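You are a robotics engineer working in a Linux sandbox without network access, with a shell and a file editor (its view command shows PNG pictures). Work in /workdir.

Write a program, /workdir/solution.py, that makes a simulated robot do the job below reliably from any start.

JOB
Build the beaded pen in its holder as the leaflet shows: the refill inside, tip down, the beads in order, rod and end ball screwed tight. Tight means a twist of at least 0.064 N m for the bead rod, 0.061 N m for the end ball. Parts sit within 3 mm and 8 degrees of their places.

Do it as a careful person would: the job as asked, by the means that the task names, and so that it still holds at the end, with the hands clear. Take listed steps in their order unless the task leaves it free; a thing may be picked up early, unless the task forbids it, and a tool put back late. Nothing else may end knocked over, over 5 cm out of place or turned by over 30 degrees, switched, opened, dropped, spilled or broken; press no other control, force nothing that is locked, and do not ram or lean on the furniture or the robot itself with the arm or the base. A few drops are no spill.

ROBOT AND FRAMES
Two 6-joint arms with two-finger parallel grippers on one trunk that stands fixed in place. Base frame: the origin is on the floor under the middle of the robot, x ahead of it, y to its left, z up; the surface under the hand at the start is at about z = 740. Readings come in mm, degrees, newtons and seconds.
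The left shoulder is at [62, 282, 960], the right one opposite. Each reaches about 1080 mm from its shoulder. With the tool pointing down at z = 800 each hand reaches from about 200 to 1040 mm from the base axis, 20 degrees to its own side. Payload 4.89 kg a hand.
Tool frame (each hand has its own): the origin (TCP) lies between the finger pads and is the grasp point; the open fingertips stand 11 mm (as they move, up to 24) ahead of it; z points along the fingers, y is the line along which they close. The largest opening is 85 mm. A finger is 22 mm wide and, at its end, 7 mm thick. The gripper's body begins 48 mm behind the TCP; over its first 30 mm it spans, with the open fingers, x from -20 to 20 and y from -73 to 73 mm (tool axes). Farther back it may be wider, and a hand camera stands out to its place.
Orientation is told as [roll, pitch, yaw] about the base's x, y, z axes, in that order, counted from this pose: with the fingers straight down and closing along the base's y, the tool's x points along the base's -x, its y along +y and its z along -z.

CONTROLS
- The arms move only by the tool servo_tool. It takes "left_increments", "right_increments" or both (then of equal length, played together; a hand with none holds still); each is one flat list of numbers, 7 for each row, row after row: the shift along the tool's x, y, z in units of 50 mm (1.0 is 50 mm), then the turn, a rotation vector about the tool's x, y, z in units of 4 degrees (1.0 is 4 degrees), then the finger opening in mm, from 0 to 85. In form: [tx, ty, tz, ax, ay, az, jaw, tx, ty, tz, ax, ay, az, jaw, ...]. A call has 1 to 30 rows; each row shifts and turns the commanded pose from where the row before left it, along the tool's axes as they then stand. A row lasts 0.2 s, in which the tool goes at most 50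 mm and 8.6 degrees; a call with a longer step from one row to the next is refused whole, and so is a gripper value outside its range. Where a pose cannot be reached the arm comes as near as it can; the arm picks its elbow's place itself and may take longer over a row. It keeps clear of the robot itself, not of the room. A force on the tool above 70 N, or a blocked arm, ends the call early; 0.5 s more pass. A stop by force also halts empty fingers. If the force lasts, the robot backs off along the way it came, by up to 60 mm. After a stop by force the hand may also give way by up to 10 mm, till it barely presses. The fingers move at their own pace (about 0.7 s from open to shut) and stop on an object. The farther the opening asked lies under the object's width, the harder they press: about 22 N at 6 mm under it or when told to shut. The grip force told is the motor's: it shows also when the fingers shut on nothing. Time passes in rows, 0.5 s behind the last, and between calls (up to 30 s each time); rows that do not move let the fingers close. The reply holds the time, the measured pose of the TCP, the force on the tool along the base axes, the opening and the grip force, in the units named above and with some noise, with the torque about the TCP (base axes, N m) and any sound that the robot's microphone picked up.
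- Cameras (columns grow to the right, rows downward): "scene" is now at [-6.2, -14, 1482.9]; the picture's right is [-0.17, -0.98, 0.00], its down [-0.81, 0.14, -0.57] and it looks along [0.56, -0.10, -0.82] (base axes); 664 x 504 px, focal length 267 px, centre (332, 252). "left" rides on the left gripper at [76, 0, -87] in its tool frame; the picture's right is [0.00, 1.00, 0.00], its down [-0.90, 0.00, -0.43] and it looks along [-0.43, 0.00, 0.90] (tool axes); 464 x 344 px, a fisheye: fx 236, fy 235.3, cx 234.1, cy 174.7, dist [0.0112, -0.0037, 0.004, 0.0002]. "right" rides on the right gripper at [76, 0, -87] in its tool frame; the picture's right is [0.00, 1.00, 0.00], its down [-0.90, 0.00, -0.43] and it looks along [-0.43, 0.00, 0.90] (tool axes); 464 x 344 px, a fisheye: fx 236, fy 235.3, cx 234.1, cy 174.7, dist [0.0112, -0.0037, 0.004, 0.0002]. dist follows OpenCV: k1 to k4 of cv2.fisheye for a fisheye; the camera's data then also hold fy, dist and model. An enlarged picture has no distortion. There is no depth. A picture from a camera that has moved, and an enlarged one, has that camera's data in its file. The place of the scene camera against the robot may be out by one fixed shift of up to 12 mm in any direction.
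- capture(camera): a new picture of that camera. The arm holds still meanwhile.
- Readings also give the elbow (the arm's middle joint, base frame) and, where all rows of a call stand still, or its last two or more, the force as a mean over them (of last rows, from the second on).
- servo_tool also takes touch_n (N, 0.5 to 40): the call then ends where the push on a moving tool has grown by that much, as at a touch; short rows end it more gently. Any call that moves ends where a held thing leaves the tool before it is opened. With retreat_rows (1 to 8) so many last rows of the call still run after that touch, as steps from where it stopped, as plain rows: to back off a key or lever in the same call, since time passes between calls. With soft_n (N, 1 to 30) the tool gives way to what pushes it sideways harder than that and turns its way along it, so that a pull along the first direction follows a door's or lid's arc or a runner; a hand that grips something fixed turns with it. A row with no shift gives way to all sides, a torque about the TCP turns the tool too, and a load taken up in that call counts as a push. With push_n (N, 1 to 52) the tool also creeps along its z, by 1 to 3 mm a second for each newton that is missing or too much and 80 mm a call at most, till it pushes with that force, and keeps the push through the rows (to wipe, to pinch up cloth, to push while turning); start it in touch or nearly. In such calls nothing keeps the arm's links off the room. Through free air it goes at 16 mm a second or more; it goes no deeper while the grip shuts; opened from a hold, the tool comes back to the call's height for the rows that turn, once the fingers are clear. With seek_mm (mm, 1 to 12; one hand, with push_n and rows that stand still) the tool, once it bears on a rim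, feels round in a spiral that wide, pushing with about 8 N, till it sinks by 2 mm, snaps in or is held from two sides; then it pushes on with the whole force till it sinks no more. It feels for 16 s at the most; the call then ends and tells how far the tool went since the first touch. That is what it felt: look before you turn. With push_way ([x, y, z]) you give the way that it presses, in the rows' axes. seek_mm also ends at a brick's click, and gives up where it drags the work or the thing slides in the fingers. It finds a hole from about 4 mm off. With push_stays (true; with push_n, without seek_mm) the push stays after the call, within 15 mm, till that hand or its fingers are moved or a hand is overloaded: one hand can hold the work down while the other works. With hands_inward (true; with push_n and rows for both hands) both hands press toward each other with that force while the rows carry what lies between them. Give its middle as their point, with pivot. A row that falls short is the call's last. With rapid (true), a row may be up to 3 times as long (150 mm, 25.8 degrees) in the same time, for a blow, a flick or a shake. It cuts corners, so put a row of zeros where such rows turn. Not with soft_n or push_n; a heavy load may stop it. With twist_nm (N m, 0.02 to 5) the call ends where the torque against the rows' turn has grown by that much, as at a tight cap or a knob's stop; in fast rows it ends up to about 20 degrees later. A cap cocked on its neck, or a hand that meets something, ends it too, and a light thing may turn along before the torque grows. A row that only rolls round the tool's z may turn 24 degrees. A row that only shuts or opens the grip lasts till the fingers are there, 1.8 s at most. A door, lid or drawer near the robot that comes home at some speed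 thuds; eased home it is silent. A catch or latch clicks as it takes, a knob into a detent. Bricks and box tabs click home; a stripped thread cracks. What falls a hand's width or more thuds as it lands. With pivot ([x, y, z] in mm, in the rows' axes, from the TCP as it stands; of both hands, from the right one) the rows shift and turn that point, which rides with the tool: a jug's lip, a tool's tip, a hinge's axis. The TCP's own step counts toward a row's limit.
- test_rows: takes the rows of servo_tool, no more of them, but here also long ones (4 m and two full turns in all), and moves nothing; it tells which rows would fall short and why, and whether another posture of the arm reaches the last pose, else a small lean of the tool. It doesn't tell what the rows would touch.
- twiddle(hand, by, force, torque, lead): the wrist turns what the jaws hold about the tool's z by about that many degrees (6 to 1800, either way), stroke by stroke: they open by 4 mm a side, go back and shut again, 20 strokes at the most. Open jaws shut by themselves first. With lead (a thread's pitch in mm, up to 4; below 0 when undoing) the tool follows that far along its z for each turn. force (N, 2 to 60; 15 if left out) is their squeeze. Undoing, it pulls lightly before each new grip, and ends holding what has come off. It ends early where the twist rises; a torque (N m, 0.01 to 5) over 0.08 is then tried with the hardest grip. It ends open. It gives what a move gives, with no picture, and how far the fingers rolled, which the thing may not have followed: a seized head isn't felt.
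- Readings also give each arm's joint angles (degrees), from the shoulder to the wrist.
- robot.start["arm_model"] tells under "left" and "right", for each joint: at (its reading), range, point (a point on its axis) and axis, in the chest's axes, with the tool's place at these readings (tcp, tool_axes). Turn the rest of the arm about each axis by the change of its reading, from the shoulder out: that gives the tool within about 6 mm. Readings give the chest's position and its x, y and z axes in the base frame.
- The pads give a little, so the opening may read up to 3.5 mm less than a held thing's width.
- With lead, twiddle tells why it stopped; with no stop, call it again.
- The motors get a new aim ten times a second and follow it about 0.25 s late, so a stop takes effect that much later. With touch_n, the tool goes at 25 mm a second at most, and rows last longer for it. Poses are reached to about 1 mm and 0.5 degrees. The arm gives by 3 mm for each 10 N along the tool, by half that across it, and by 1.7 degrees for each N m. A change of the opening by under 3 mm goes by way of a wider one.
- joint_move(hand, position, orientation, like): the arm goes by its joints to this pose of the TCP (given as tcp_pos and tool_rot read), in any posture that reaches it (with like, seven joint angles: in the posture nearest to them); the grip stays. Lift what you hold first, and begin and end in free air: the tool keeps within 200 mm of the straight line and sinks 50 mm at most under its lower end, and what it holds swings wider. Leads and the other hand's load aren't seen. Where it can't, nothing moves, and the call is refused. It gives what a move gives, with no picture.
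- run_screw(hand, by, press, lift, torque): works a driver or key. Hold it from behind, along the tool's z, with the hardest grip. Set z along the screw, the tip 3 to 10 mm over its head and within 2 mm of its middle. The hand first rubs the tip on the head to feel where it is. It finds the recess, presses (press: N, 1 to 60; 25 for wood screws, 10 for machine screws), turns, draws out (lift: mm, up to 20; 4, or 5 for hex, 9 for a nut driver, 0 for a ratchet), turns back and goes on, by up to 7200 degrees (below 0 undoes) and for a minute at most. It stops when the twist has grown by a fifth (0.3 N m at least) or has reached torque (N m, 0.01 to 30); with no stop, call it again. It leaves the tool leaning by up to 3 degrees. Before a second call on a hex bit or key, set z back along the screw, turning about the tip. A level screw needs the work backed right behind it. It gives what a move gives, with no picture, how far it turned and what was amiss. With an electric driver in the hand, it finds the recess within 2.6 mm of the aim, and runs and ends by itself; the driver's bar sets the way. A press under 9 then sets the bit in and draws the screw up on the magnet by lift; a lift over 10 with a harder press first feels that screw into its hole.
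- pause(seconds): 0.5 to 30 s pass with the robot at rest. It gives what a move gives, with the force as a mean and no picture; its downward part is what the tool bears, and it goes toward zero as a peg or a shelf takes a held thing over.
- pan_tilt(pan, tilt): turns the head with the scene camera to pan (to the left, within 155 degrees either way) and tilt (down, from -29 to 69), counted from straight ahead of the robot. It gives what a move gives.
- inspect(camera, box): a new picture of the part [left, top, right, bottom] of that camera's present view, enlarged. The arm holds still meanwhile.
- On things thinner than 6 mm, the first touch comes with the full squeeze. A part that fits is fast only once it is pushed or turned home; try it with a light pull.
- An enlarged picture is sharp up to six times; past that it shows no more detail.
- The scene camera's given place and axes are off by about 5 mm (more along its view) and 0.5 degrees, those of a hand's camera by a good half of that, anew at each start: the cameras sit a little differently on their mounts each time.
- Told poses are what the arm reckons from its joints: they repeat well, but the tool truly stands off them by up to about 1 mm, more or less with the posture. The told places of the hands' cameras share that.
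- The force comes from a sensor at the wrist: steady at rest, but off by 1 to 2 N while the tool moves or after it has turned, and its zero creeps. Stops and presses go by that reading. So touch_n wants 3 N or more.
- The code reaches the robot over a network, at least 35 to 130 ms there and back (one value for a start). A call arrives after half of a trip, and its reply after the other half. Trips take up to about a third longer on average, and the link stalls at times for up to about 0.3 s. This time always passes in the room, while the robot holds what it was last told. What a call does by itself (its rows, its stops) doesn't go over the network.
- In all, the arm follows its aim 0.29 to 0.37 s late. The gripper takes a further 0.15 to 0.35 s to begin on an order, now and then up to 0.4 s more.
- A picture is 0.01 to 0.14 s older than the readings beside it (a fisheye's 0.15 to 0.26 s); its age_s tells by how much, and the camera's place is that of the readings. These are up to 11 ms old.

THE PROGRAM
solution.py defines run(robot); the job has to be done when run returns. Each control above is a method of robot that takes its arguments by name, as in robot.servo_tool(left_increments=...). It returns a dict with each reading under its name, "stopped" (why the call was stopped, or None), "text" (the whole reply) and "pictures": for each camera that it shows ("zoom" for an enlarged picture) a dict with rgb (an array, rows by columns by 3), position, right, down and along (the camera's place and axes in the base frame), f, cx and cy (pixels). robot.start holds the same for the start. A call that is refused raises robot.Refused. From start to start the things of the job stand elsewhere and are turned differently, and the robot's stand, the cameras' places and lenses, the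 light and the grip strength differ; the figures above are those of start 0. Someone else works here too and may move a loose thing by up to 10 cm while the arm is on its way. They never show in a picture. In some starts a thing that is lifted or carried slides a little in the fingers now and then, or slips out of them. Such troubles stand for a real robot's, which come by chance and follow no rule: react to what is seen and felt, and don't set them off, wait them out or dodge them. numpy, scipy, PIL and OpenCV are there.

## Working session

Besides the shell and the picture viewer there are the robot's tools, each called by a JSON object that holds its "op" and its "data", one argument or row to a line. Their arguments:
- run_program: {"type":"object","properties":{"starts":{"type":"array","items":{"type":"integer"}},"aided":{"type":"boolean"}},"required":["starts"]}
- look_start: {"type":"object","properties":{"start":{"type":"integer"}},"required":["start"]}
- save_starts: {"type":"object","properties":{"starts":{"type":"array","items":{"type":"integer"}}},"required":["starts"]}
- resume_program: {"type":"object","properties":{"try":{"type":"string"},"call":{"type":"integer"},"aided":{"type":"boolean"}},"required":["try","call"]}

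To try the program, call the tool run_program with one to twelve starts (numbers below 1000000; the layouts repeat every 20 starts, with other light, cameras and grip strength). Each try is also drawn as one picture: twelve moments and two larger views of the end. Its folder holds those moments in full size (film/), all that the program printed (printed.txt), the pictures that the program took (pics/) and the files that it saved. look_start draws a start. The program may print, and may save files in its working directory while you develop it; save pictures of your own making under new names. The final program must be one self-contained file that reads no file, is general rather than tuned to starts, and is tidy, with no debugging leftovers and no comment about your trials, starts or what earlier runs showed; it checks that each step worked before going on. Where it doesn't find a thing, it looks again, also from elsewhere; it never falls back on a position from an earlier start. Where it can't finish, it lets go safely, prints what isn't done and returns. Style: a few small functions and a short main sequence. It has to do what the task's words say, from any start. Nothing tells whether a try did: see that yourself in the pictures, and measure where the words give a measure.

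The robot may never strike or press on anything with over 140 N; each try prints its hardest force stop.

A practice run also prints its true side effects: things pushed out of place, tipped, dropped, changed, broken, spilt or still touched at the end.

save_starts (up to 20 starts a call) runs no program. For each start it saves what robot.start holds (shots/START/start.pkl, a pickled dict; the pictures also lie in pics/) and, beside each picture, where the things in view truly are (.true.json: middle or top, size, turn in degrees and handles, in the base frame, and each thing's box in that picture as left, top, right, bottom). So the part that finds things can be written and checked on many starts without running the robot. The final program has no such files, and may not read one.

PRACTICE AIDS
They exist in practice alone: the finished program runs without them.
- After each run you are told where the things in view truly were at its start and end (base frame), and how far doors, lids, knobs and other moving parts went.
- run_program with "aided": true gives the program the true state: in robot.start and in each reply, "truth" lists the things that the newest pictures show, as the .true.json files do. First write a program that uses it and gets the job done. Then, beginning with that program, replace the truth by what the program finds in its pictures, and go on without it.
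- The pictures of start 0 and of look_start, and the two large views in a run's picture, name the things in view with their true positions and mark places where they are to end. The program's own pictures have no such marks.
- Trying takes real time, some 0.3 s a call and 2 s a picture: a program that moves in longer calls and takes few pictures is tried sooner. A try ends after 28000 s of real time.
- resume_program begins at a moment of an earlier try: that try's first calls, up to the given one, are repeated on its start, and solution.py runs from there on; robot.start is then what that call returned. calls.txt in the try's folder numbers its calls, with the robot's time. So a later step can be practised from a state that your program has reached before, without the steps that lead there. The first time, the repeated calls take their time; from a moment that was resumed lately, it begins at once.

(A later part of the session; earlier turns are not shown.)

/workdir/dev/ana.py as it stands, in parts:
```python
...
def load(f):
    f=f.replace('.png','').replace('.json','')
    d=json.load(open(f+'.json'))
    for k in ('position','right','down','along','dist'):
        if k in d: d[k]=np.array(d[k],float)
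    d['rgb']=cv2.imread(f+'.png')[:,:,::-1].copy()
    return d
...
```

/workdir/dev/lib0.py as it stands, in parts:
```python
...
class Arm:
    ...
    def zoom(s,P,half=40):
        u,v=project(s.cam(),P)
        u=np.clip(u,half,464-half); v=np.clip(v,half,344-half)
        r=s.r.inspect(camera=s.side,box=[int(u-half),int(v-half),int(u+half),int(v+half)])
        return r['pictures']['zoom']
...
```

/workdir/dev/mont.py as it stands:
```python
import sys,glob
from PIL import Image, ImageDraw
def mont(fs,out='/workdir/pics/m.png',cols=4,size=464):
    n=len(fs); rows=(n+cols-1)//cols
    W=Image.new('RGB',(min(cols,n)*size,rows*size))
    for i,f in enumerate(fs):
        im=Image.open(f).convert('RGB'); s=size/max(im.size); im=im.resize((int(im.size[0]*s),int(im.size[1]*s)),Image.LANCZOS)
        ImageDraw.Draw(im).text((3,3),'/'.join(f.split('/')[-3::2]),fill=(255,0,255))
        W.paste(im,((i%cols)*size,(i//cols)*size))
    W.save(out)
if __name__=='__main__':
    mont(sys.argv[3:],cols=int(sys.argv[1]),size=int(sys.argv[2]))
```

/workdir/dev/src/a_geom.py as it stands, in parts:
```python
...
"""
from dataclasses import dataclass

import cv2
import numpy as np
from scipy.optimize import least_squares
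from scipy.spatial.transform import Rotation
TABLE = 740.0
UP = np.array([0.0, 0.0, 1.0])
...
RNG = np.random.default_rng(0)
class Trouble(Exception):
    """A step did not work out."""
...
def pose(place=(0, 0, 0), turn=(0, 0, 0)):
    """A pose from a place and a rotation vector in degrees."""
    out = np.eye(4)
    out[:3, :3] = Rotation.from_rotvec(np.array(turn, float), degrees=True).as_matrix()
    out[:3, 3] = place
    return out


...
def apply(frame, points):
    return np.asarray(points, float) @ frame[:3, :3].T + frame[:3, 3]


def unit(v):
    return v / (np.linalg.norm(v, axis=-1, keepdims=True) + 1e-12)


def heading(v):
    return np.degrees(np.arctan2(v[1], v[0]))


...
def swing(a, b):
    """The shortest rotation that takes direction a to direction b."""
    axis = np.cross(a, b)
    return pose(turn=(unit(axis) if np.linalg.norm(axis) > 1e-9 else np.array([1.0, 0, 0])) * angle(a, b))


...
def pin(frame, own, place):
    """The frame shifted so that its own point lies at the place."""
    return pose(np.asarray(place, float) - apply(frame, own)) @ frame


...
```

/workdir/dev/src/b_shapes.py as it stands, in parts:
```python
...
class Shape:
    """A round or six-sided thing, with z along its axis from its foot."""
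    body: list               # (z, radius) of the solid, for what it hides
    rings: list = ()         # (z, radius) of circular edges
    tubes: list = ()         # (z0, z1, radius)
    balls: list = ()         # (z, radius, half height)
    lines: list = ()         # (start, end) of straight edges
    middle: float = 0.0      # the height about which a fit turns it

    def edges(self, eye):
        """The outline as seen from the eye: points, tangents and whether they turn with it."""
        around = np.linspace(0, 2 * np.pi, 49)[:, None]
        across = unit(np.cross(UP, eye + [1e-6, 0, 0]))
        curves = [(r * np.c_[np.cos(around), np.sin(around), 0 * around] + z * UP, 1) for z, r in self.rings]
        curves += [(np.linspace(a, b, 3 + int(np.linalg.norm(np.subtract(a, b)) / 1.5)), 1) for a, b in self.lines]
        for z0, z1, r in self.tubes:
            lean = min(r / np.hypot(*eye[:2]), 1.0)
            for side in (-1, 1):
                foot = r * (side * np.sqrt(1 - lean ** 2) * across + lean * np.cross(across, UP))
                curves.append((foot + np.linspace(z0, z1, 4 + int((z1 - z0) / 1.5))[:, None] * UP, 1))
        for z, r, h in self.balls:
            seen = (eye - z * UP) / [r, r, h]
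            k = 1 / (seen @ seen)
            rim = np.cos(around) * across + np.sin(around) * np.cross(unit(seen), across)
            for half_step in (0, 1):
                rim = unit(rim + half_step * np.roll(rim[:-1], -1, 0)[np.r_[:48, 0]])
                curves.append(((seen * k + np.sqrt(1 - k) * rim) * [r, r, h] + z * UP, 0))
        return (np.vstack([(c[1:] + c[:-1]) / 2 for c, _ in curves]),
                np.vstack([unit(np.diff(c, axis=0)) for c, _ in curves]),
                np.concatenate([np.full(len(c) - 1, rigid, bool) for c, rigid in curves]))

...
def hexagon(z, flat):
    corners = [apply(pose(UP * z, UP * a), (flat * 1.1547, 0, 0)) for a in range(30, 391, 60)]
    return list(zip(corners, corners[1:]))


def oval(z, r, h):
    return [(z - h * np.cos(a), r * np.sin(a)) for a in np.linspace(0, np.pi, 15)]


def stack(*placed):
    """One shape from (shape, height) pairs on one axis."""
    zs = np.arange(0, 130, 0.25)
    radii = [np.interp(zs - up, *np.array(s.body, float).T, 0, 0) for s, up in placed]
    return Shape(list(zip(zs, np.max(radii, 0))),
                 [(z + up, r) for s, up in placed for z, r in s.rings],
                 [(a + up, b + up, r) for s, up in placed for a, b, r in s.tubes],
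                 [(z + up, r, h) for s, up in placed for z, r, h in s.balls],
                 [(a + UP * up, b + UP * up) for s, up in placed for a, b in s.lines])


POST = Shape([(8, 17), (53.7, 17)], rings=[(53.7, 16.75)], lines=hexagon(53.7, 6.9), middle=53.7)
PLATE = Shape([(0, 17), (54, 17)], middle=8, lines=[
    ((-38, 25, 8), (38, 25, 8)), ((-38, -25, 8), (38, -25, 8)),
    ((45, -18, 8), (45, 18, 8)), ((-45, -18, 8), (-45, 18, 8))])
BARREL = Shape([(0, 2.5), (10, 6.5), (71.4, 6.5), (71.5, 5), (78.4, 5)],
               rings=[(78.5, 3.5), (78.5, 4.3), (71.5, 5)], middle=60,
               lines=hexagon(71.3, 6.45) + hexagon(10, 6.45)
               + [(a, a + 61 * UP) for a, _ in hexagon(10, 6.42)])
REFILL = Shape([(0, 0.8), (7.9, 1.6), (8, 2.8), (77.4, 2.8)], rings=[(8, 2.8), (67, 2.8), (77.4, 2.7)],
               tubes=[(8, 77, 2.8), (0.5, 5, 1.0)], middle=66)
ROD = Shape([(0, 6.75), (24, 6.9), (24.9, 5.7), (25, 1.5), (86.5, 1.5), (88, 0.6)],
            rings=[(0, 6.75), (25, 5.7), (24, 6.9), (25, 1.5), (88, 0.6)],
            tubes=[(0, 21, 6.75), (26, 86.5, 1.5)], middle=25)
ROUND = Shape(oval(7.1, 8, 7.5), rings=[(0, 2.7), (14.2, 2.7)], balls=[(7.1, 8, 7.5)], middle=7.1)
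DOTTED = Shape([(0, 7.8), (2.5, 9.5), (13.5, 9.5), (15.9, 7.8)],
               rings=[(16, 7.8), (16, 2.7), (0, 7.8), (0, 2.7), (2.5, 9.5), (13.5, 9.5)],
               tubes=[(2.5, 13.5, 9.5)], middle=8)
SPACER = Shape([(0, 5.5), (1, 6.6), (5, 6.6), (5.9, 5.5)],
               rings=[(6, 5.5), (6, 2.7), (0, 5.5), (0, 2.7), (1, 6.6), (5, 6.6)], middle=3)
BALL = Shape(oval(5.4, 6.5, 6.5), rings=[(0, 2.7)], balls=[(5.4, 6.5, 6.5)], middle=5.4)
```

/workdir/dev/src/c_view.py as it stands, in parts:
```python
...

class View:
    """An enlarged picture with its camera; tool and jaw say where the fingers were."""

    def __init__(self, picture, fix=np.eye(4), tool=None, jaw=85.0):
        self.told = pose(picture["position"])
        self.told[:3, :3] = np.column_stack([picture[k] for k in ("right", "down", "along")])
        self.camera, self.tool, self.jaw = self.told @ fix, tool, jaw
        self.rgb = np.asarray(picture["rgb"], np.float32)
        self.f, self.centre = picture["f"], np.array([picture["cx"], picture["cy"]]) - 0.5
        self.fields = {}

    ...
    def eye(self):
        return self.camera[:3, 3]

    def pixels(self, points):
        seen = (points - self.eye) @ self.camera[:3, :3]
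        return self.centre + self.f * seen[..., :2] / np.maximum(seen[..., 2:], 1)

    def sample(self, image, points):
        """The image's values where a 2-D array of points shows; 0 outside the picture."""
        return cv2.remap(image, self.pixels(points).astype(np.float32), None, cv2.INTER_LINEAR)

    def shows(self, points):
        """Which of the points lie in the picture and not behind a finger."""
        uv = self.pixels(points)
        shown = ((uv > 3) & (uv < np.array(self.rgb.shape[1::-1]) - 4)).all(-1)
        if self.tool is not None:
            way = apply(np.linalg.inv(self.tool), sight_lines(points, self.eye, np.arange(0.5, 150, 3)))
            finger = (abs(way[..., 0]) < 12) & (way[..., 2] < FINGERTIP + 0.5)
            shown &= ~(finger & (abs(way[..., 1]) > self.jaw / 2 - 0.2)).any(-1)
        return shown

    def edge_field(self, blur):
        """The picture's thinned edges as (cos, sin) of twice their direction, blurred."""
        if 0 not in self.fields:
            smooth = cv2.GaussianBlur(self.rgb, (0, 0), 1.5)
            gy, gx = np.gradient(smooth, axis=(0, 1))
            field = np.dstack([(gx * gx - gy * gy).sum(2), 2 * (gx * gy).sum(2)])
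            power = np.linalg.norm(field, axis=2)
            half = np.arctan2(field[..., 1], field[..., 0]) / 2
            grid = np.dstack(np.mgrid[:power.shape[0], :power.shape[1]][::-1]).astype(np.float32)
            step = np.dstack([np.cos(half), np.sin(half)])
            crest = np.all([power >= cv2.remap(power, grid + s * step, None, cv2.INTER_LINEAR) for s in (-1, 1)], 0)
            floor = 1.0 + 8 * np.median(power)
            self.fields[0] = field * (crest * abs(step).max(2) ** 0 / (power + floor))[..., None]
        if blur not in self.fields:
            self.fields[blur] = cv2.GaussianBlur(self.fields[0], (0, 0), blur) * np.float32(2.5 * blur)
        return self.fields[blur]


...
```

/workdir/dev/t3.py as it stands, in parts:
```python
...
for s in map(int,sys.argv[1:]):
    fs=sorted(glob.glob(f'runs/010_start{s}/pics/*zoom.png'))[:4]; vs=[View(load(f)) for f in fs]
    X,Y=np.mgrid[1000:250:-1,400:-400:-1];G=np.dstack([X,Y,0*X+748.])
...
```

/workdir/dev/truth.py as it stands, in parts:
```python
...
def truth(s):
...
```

View /workdir/pics/m.png

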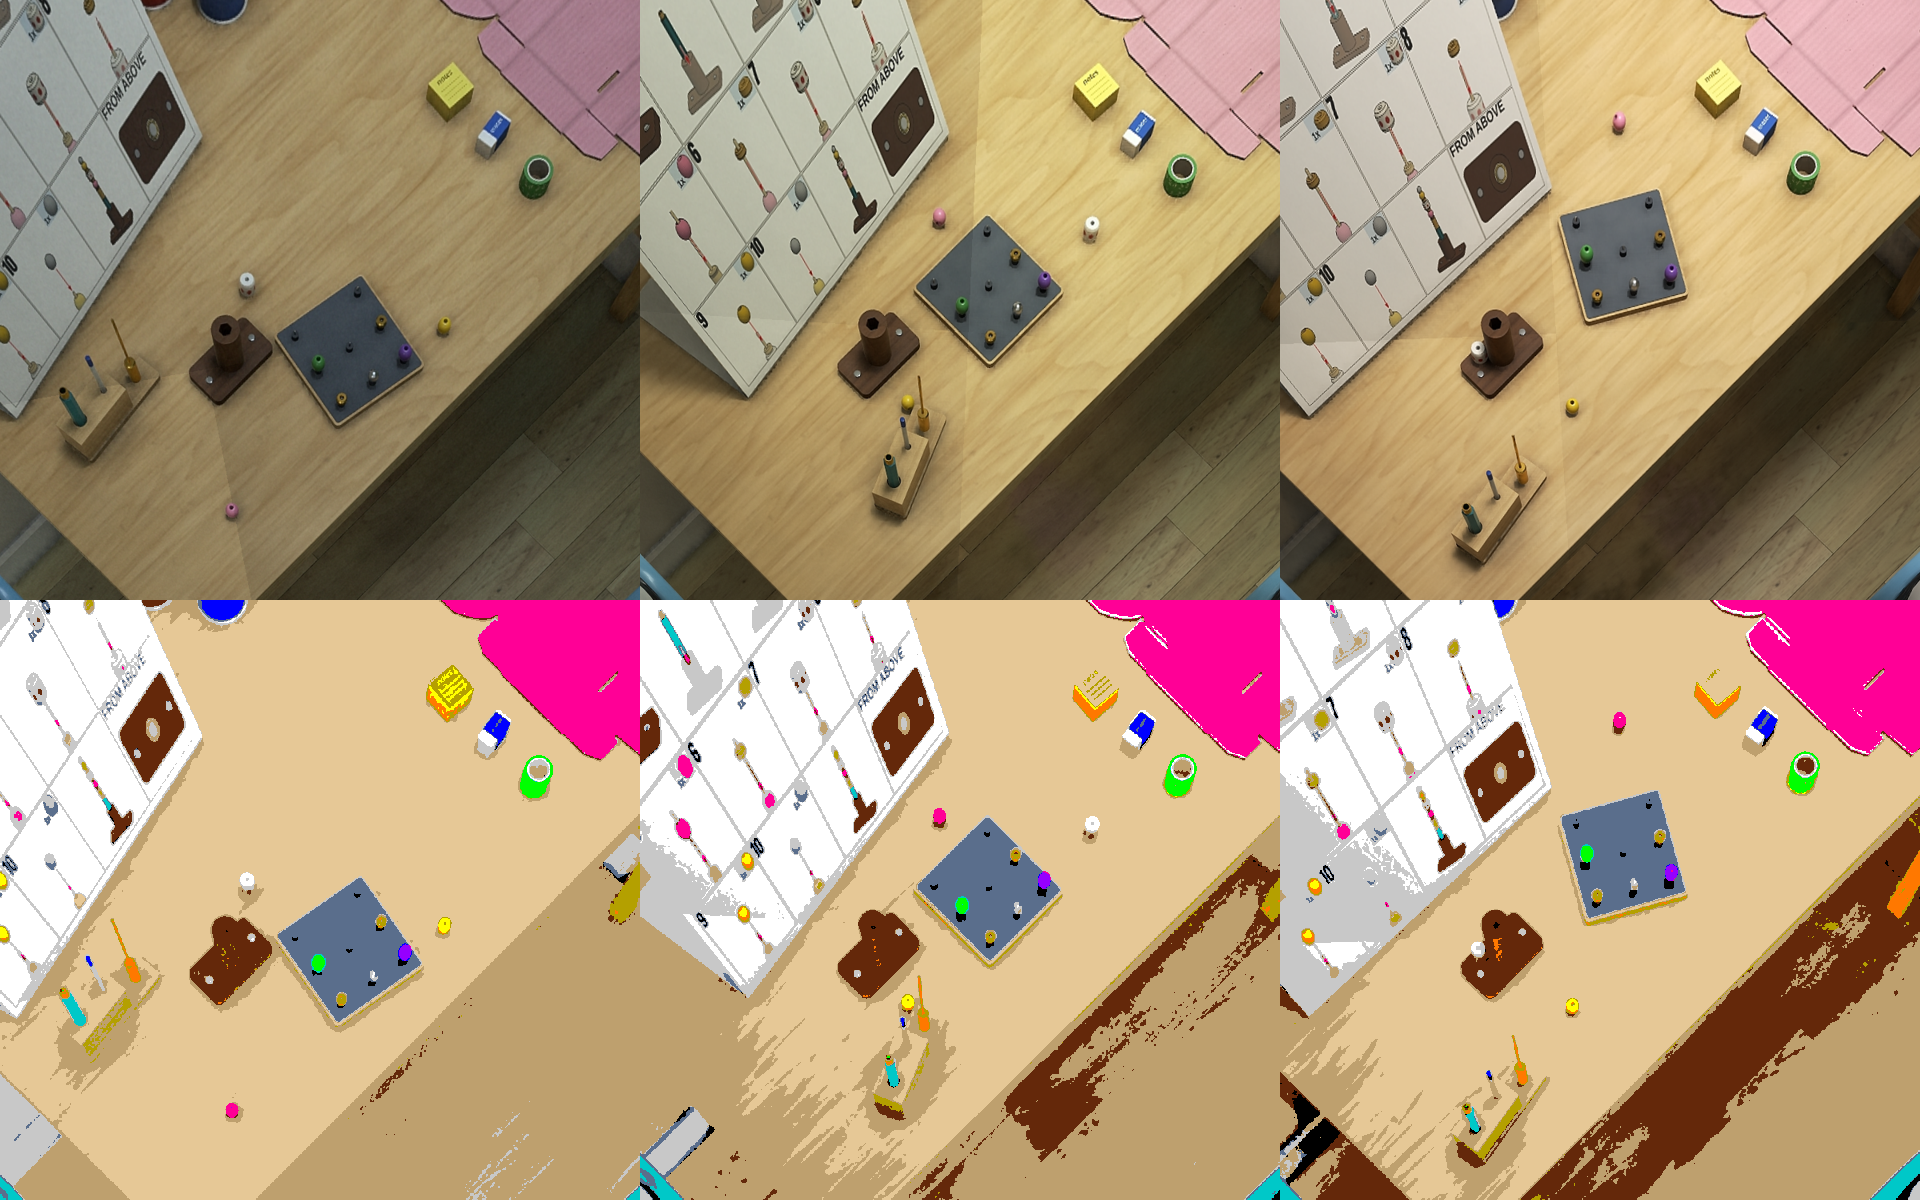

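```bash
cd /workdir; ls runs/010_start13/pics; python dev/mont.py 3 560 shots/13/pics/000_scene.png $(ls runs/010_start13/pics/*.png | head -8 | tail -5); python - <<'E'
from dev.truth import *
import pickle
for s in range(20):
    T=truth(s);d={t['name']:t['centre'][:2] for t in T};st=pickle.load(open(f'shots/{s}/start.pkl','rb'))
    print(s,st['head pan, tilt'],'board',d.get('bead board'),'rack',d.get('pen parts rack'),'leaf',d.get('beaded pen leaflet'),[t['yaw'] for t in T if 'pen leaflet' in t['name']][:1],np.round(st['right_tcp_pos']))
E
```

```text
000_left.json
000_left.png
000_right.json
000_right.png
000_scene.json
000_scene.png
006_zoom.json
006_zoom.png
007_zoom.json
007_zoom.png
008_zoom.json
008_zoom.png
009_zoom.json
009_zoom.png
011_right.json
011_right.png
012_zoom.json
012_zoom.png
013_zoom.json
013_zoom.png
0 [-10.0, 55.1] board [621.0, -165.0] rack [431.0, 93.0] leaf [794.0, 142.0] [-48.0] [ 604. -287. 1096.]
1 [-5.7, 52.3] board [700.0, -184.0] rack [477.0, 118.0] leaf [742.0, 138.0] [-53.0] [ 696. -370. 1062.]
2 [9.7, 49.0] board [742.0, -9.0] rack [506.0, 156.0] leaf [731.0, 332.0] [-51.0] [ 551. -106. 1077.]
3 [-5.9, 51.9] board [676.0, -47.0] rack [447.0, -4.0] leaf [748.0, 241.0] [-32.0] [ 627. -219. 1026.]
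4 [9.9, 54.7] board [577.0, -35.0] rack [507.0, 260.0] leaf [723.0, 343.0] [-34.0] [ 573. -200. 1075.]
5 [2.9, 52.3] board [671.0, -56.0] rack [480.0, 188.0] leaf [754.0, 263.0] [-36.0] [ 582. -190. 1063.]
6 [-7.1, 66.7] board [353.0, 47.0] rack [372.0, 224.0] leaf [725.0, 84.0] [-95.0] [ 516. -220. 1095.]
7 [0.5, 46.1] board [783.0, -161.0] rack [655.0, 161.0] leaf [872.0, 262.0] [-33.0] [ 646. -378. 1031.]
8 [-10.6, 54.9] board [686.0, -188.0] rack [390.0, -4.0] leaf [731.0, 55.0] [-48.0] [ 580. -468. 1029.]
9 [16.9, 52.7] board [690.0, 65.0] rack [432.0, 138.0] leaf [747.0, 352.0] [-48.0] [ 554.  -88. 1049.]
10 [-3.7, 53.3] board [647, -26] rack [431, 72] leaf [736.0, 227.0] [-37.0] [ 666. -336. 1033.]
11 [-2.6, 59.0] board [486.0, -39.0] rack [405.0, 125.0] leaf [757.0, 137.0] [-91.0] [ 638. -167. 1078.]
12 [-12.0, 53.9] board [612.0, -230.0] rack [488.0, -1.0] leaf [729.0, 123.0] [-54.0] [ 581. -433. 1008.]
13 [-33.9, 53.5] board [455.0, -471.0] rack [466, -79] leaf [771, -252] [-81] [ 406. -617. 1045.]
14 [-5.6, 51.6] board [621.0, -173.0] rack [422.0, -28.0] leaf [708.0, 153.0] [-40.0] [ 588. -392. 1066.]
15 [5.5, 50.7] board [686.0, -112.0] rack [459.0, 193.0] leaf [687.0, 225.0] [-49.0] [ 557. -249. 1098.]
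16 [1.7, 50.3] board [740.0, -68.0] rack [480.0, 87.0] leaf [845.0, 195.0] [-32.0] [ 583. -203. 1097.]
17 [2.2, 53.1] board [689.0, -40.0] rack [371.0, 114.0] leaf [703.0, 268.0] [-47.0] [ 545. -130. 1023.]
18 [1.9, 53.3] board [685.0, -197.0] rack [485.0, 75.0] leaf [724.0, 204.0] [-34.0] [ 527. -343. 1040.]
19 [-4.3, 48.6] board [737.0, -113.0] rack [486.0, 81.0] leaf [808.0, 284.0] [-62.0] [ 510. -233. 1091.]
```

View /workdir/pics/m.png

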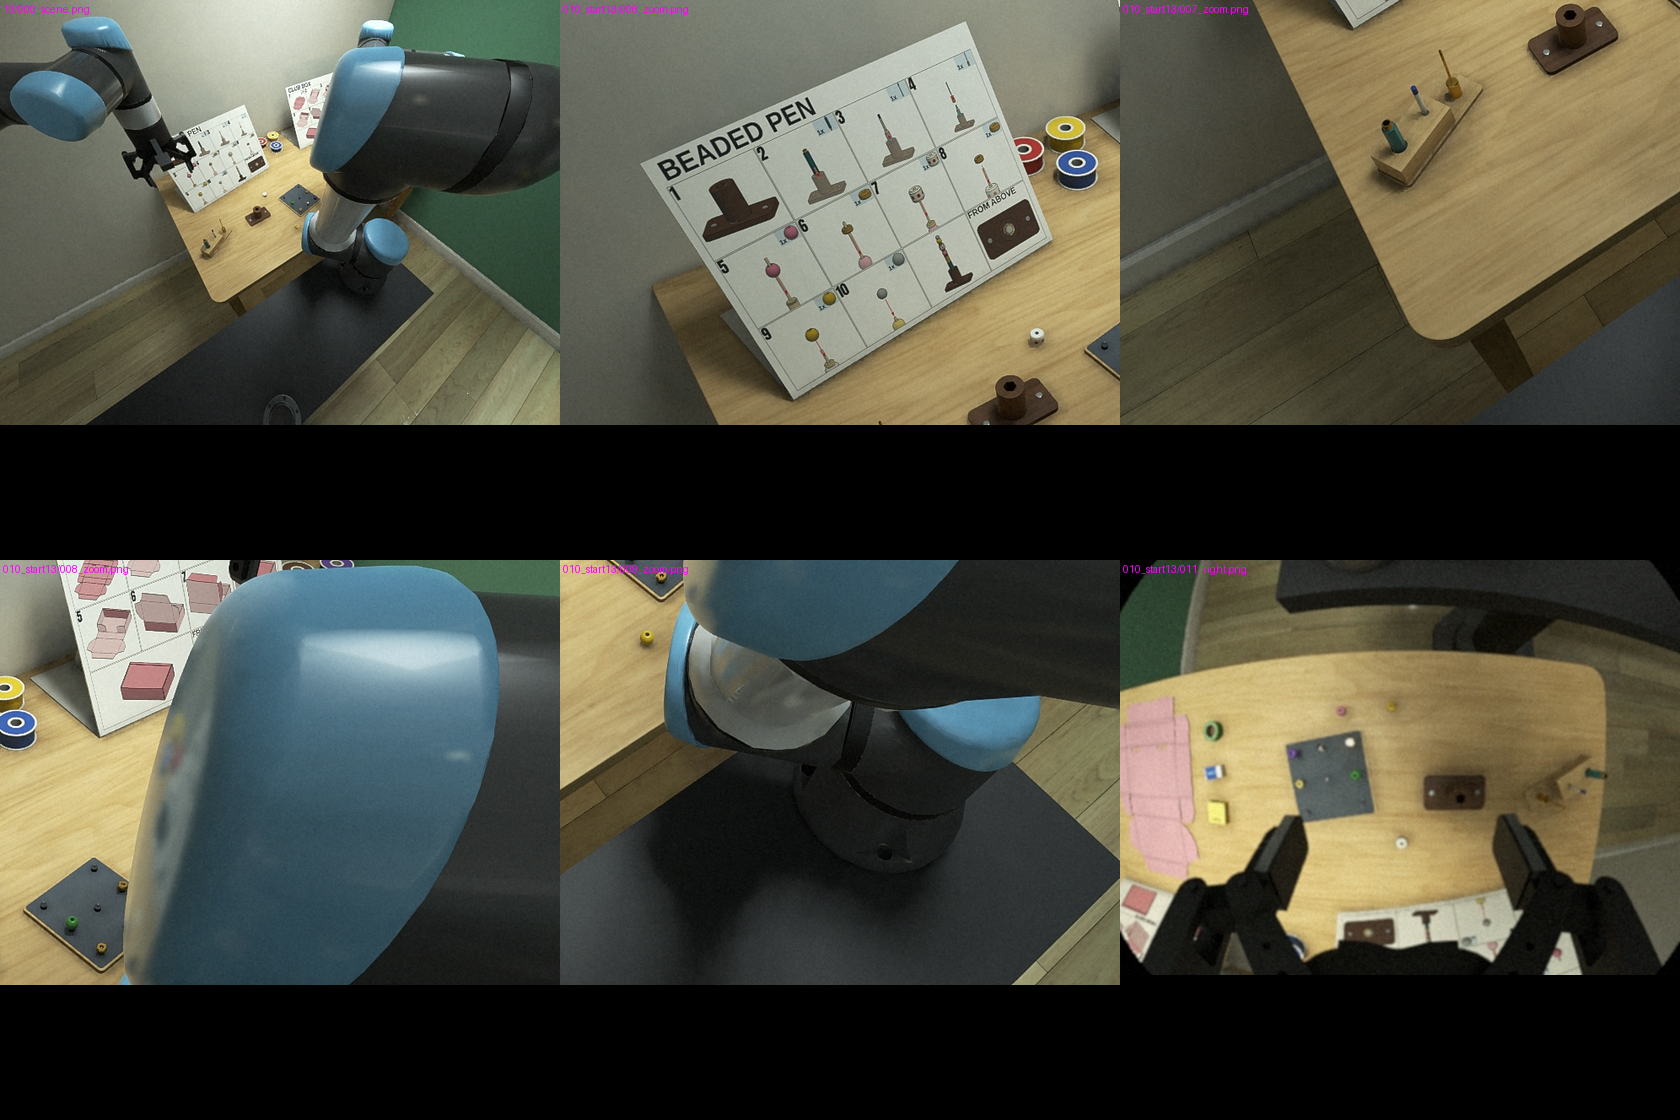

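```bash
cd /workdir
python - <<'E'
import re
p='dev/src/b_shapes.py';s=open(p).read()
s=s[:s.index('POST = ')]+'''POST = Shape([(8, 17), (53.7, 17)], rings=[(53.7, 16.75)], lines=hexagon(53.7, 6.9), middle=53.7)
PLATE = Shape([(0, 17), (54, 17)], middle=8, lines=[
    ((-42, 28, 8), (42, 28, 8)), ((-42, -28, 8), (42, -28, 8)),
    ((51, -20, 8), (51, 20, 8)), ((-51, -20, 8), (-51, 20, 8))])
BARREL = Shape([(0, 2.5), (10, 6.5), (71.4, 6.5), (71.5, 5), (78.4, 5)],
               rings=[(78.5, 3.5), (78.5, 4.3), (71.5, 5)], middle=60,
               lines=hexagon(71.3, 6.45) + hexagon(10, 6.45)
               + [(a, a + 61 * UP) for a, _ in hexagon(10, 6.42)])
REFILL = Shape([(0, 0.8), (7.9, 1.6), (8, 2.8), (77.4, 2.8)], rings=[(8, 2.8), (67.8, 2.8), (77.5, 2.75)],
               tubes=[(8, 77, 2.8), (0.5, 5, 1.0)], middle=66)
ROD = Shape([(0, 6.7), (24.5, 6.9), (25.4, 5.8), (25.5, 1.5), (86.8, 1.5), (87.7, 0.6)],
            rings=[(0, 6.7), (25.5, 5.8), (24.5, 6.9), (25.5, 1.5), (87.8, 0.66), (86.8, 1.5)],
            tubes=[(0, 21, 6.7), (26, 86.8, 1.5)], middle=60)
ROUND = Shape(sphere(7.35, 8.1, 0, 14.5), rings=[(0, 2.7), (14.6, 2.7)], balls=[(7.35, 8.12)], middle=7.35)
DOTTED = Shape([(0, 8), (2.3, 9.55), (13.9, 9.55), (16.1, 8)],
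               rings=[(16.2, 8), (16.2, 2.65), (0, 8), (0, 2.65), (2.3, 9.55), (13.9, 9.55)],
               tubes=[(2.3, 13.9, 9.55)], middle=8.1)
SPACER = Shape([(0, 5.5), (1.2, 6.55), (4.8, 6.55), (5.9, 5.5)],
               rings=[(6, 5.5), (6, 2.7), (0, 5.5), (0, 2.7), (1.2, 6.55), (4.8, 6.55)], middle=3)
BALL = Shape(sphere(5.4, 6.5, 0.1, 11.9), rings=[(0, 2.7)], balls=[(5.4, 6.5)], middle=5.4)

'''
s=s.replace('''def oval(z, r, h):
    return [(z - h * np.cos(a), r * np.sin(a)) for a in np.linspace(0, np.pi, 15)]
''','''def sphere(z, r, low, high):
    return [(h, np.sqrt(max(r * r - (h - z) ** 2, 0))) for h in np.linspace(low, high, 25)]
''')
a=s.index('        for z, r, h in self.balls');b=s.index('        return (np.vstack([(c[1:]')
s=s[:a]+'''        for z, r in self.balls:
            seen = (eye - z * UP) / r
            k, fine = 1 / (seen @ seen), np.linspace(0, 2 * np.pi, 97)[:, None]
            rim = np.cos(fine) * across + np.sin(fine) * np.cross(unit(seen), across)
            curves.append(((seen * k + np.sqrt(1 - k) * rim) * r + z * UP, 0))
'''+s[b:]
s=s.replace("# (z, radius, half height)","# (z, radius)")
a=s.index('def stack(');b=s.index('POST = ')
s=s[:a]+'''def upon(shape, height, others):
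    """A shape at a height on the pen's axis, partly hidden by the other (shape, height) pairs."""
    zs = np.arange(-60, 130, 0.25)
    radii = [np.interp(zs + height - up, *np.array(s.body, float).T, 0, 0) for s, up in others + [(shape, height)]]
    return replace(shape, body=list(zip(zs, np.max(radii, 0))))


'''+s[b:]
open(p,'w').write(s)
p='dev/src/a_geom.py';s=open(p).read()
s=s.replace("from dataclasses import dataclass\n","from dataclasses import dataclass, replace\nfrom itertools import product\n").replace("from scipy.optimize","from numpy.linalg import inv, norm\nfrom scipy.optimize")
open(p,'w').write(s)
p='dev/src/c_view.py';s=open(p).read()
s=s.replace("(crest * abs(step).max(2) ** 0 / (power + floor))","(crest / (power + floor))")
s=s.replace('''        self.told = pose(picture["position"])
        self.told[:3, :3] = np.column_stack([picture[k] for k in ("right", "down", "along")])
''','''        self.told = camera_of(picture)
''').replace('''class View:''','''def camera_of(picture):
    camera = pose(picture["position"])
    camera[:3, :3] = np.column_stack([picture[k] for k in ("right", "down", "along")])
    return camera


class View:''')
s+='''
def bore(views, frame, shape):
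    """The pose of a round part, turned about its middle to where its hole shows best."""
    centre = apply(frame, UP * shape.middle)
    ways = unit(RNG.normal(size=(20000, 3)))
    first = unit(np.cross(ways, [0.1, 0.2, 1]))[:, None]
    around = np.linspace(0, 2 * np.pi, 24, endpoint=False)[:, None]
    spokes = np.cos(around) * first + np.sin(around) * np.cross(ways[:, None], first)
    score = np.zeros(len(ways))
    for view, (z, r) in product(views, shape.rings):
        points = centre + ways[:, None] * (z - shape.middle) + r * spokes
        du, dv = unit(np.gradient(view.pixels(points), axis=1)).transpose(2, 0, 1)
        found = (view.sample(view.edge_field(2.0), points) * np.dstack([dv * dv - du * du, -2 * du * dv])).sum(2)
        facing = np.sign(z - shape.middle) * ways @ unit(view.eye - centre)
        score += (found.clip(-0.2, 0.7).mean(1) - 0.1) * np.interp(facing, [0.25, 0.5], [0, 1])
    return pin(swing(UP, ways[score.argmax()]), UP * shape.middle, centre), score.max()

'''
for f in ('dev/src/a_geom.py','dev/src/b_shapes.py'):
    t=open(f).read().replace('np.linalg.norm','norm').replace('np.linalg.inv','inv');open(f,'w').write(t)
open(p,'w').write(s.replace('np.linalg.norm','norm').replace('np.linalg.inv','inv'))
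E
cat > dev/src/d_colour.py <<'E'

# ---------------------------------------------------------------- finding things by colour

PALETTE = {          # log red/green, log blue/green and log green, each against the table's wood
    "wood": (0, 0, 0), "shade": (0, 0, -0.5), "slate": (-0.21, 0.42, -0.6), "dark": (-0.15, 0.35, -2),
    "white": (-0.12, 0.31, 0.15), "grey": (-0.12, 0.28, -0.2), "brown": (0.19, 0.08, -1.2),
    "brass": (0.2, -0.6, -0.6), "gold": (0.07, -0.3, -0.5), "yellow": (0.02, -0.72, 0),
    "green": (-0.6, -0.2, -0.4), "teal": (-0.5, 0.25, -0.85), "blue": (-0.22, 0.78, -1),
    "pink": (0.27, 0.46, -0.25), "purple": (0.21, 0.98, -0.85)}


def tints(rgb):
    r, g, b = np.moveaxis(np.log(rgb + 4), -1, 0)
    return np.stack([r - g, b - g, g], -1)


class Survey:
    """The table around a place as seen from one eye, as a map of colours at 1 mm a pixel."""

    def __init__(self, views, around):
        self.eye, self.corner = views[0].eye, np.r_[around[:2] - 550, TABLE + 8]
        grid = self.corner + np.dstack([*np.mgrid[:1100, :1100][::-1], np.zeros((1100, 1100))])
        rgb = np.zeros(grid.shape, np.float32)
        for view in views:
            inside = view.sample(np.ones(view.rgb.shape[:2], np.float32), grid) > 0.999
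            rgb[inside] = view.sample(view.rgb, grid)[inside]
        tint = tints(cv2.GaussianBlur(rgb, (0, 0), 0.8))
        warm = tint[(tint[..., 0] > 0.03) & (tint[..., 1] < -0.2)]
        if len(warm) < 1000:
            raise Trouble("the table is not in view")
        self.wood = np.median(warm[warm[:, 2] >= np.median(warm[:, 2])], 0)
        self.labels = np.argmin([np.float32((tint - self.wood - c) ** 2 @ [1.5, 1, 0.1]) for c in PALETTE.values()], 0)

    def mask(self, colours):
        return np.uint8(np.isin(self.labels, [list(PALETTE).index(c) for c in colours]))

    def patches(self, colours, area):
        """Patches of about that area that are not drawn on paper: (misfit, their table points)."""
        mask = cv2.morphologyEx(self.mask(colours), cv2.MORPH_CLOSE, np.ones((3, 3)))
        mask = cv2.morphologyEx(mask, cv2.MORPH_OPEN, np.ones((4, 4) if area > 100 else (2, 2)))
        _, numbers, boxes, _ = cv2.connectedComponentsWithStats(mask)
        paper, table, found = self.mask(["white", "grey"]), self.mask(["wood", "slate"]), []
        for n, (x, y, w, h, size) in enumerate(boxes):
            window = np.s_[max(y - 12, 0):y + h + 12, max(x - 12, 0):x + w + 12]
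            if n and area / 6 < size < area * 5:
                own = numbers[window] == n
                if paper[window][~own].mean() < 0.4:
                    points = np.argwhere(own)[:, ::-1] + [window[1].start, window[0].start] + self.corner[:2]
                    found.append((abs(np.log(size / area)) + 1 - table[window][~own].mean(), points))
        return sorted(found, key=lambda patch: patch[0])

    def spot(self, points, height):
        """Where the middle of a patch is, if it is at that height."""
        ray = np.r_[points.mean(0), self.corner[2]] - self.eye
        return self.eye + ray * (height - self.eye[2]) / ray[2]

    def leaflet(self, holder):
        """The foot of the leaflet near the holder: x runs along it and y away from the holder."""
        paper = cv2.morphologyEx(self.mask(["white", "grey"]), cv2.MORPH_OPEN, np.ones((7, 7)))
        rim = paper & cv2.dilate(self.mask(["wood", "shade"]), np.ones((7, 7)))
        points = np.argwhere(rim)[:, ::-1] + self.corner[:2] - holder[:2]
        points = np.c_[points, 0 * points[:, 0]][norm(points, axis=1) < 380]
        frames = [pose(turn=UP * a) for a in np.arange(-180, 10, 1.0)]
        counts = np.array([np.histogram(points @ f[:3, 1], np.arange(60, 260, 4))[0] for f in frames])
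        turn, step = np.unravel_index(counts.argmax(), counts.shape)
        if counts.max() < 150:
            raise Trouble("the leaflet is not in view")
        along, away = (points @ frames[turn][:3, :2]).T
        ends = np.percentile(along[abs(away - 62 - 4 * step) < 4], [2, 98])
        return pose(holder) @ frames[turn] @ pose((ends.mean(), 60 + 4 * step, 0))

E
cat > dev/t4.py <<'E'
from dev.vt import *
from dev.truth import truth
for s in [2,4,6,7,9,10,11,13,15,17]:
    fs=sorted(glob.glob(f'runs/010_start{s}/pics/*zoom.png'))[:4]; vs=[View(load(f)) for f in fs]
    t=time.time();S=Survey(vs,np.array([600,0,740.]));P=S.patches(['brown'],6000)
    H=S.spot(P[0][1],758);H[2]=740;L=S.leaflet(H)
    T=[x for x in truth(s) if 'pen leaflet' in x['name']][0]
    print(s,[(round(c,2),len(p)) for c,p in P[:3]],H.round(),'leaf',L[:2,3].round(),round(heading(L[:3,0])),T['yaw'],apply(inv(L),T['centre']).round(),round(time.time()-t,1))
E
python -m dev.t4
```

```text
2 [(np.float64(0.3), 5595), (np.float64(1.9), 17011)] [580. 142. 740.] leaf [638. 260.] -51 -51.0 [  3. 118. 133.] 0.8
4 [(np.float64(0.25), 6327)] [546. 112. 740.] leaf [651. 263.] -33 -34.0 [ 17. 106. 133.] 0.7
6 [(np.float64(0.43), 6218), (np.float64(1.64), 14094)] [471.  79. 740.] leaf [620.  91.] -94 -95.0 [ -0. 105. 133.] 0.8
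7 [(np.float64(0.21), 6124), (np.float64(1.93), 23506), (np.float64(2.24), 1745)] [699.  38. 740.] leaf [816. 173.] -32 -33.0 [  0. 105. 133.] 0.7
9 [(np.float64(0.19), 5970)] [548. 180. 740.] leaf [661. 282.] -48 -48.0 [  6. 111. 133.] 0.6
10 [(np.float64(0.26), 6330), (np.float64(1.23), 10980), (np.float64(2.29), 1312)] [553. 103. 740.] leaf [668. 140.] -38 -37.0 [  0. 111. 133.] 0.7
11 [(np.float64(0.44), 6389), (np.float64(1.98), 1664)] [483.  74. 740.] leaf [671. 133.] -90 -91.0 [ -4.  86. 133.] 0.6
13 [(np.float64(0.29), 5836)] [ 468. -260.  740.] leaf [ 653. -203.] -81 -81 [ 67. 109. 133.] 0.7
15 [(np.float64(0.21), 6324), (np.float64(1.62), 2807)] [557.  45. 740.] leaf [603. 170.] -50 -49.0 [ 12. 100. 133.] 0.8
17 [(np.float64(0.16), 6114), (np.float64(1.18), 9746), (np.float64(1.99), 2044)] [553. 123. 740.] leaf [622. 212.] -47 -47.0 [ 14.  97. 133.] 0.7
```

```bash
cd /workdir; cat > dev/t5.py <<'E'
from dev.vt import *
CAMT=pose((76,0,-87));CAMT[:3,:3]=np.array([[0,-.9018,-.4321],[1,0,0],[0,-.4321,.9018]])
FIX=pose(CAMT[:3,:3].T@[-2.207,.189,-.43],np.degrees([.00283,.00251,-.00733]))
v=View(load('runs/006_start0/pics/070_zoom'),FIX);T=v.told@inv(CAMT);C=inv(T)@v.camera
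for u,w in [(205,218),(161,218),(145,372),(128,252),(111,271),(86,381),(48,421),(0,441)]:
    d=C[:3,:3]@np.r_[(np.array([u,w])-v.centre)/v.f,1]
    print(u,w,[(C[:3,3]+d*(x-C[0,3])/d[0]).round(1) for x in (11,7)])
E
python -m dev.t5; grep -h test_rows -A3 runs/*/calls.txt | head; grep -il "test_rows" dev/*.py; ls runs/011_start0; head -20 runs/011_start0/calls.txt | cut -c1-200
```

```text
205 218 [array([11. , -2.7, 19.2]), array([ 7. , -2.9, 26. ])]
161 218 [array([11. , -9. , 19.1]), array([ 7. , -9.6, 25.9])]
145 372 [array([ 11. ,  -8.4, -13.8]), array([ 7. , -8.9, -9.1])]
128 252 [array([ 11. , -12.8,  10.1]), array([  7. , -13.6,  16.3])]
111 271 [array([ 11. , -14.5,   5.6]), array([  7. , -15.4,  11.5])]
86 381 [array([ 11. , -14.6, -15.3]), array([  7. , -15.5, -10.7])]
48 421 [array([ 11. , -17.6, -21.3]), array([  7. , -18.7, -17.1])]
0 441 [array([ 11. , -21.7, -24.1]), array([  7. , -23.1, -20. ])]
calls.txt
film
film.png
pics
printed.txt
solution.py
1 1.6 s servo_tool
2 2.5 s servo_tool
3 5.0 s servo_tool
4 6.5 s servo_tool
5 6.6 s inspect
6 6.7 s inspect
7 6.7 s inspect
8 6.8 s inspect
9 6.8 s inspect
10 8.0 s servo_tool
11 10.3 s servo_tool
12 12.0 s servo_tool
13 12.0 s inspect
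14 12.1 s inspect
15 12.2 s inspect
16 13.5 s servo_tool
17 15.8 s servo_tool
18 17.5 s servo_tool
19 17.6 s inspect
20 17.6 s inspect
```

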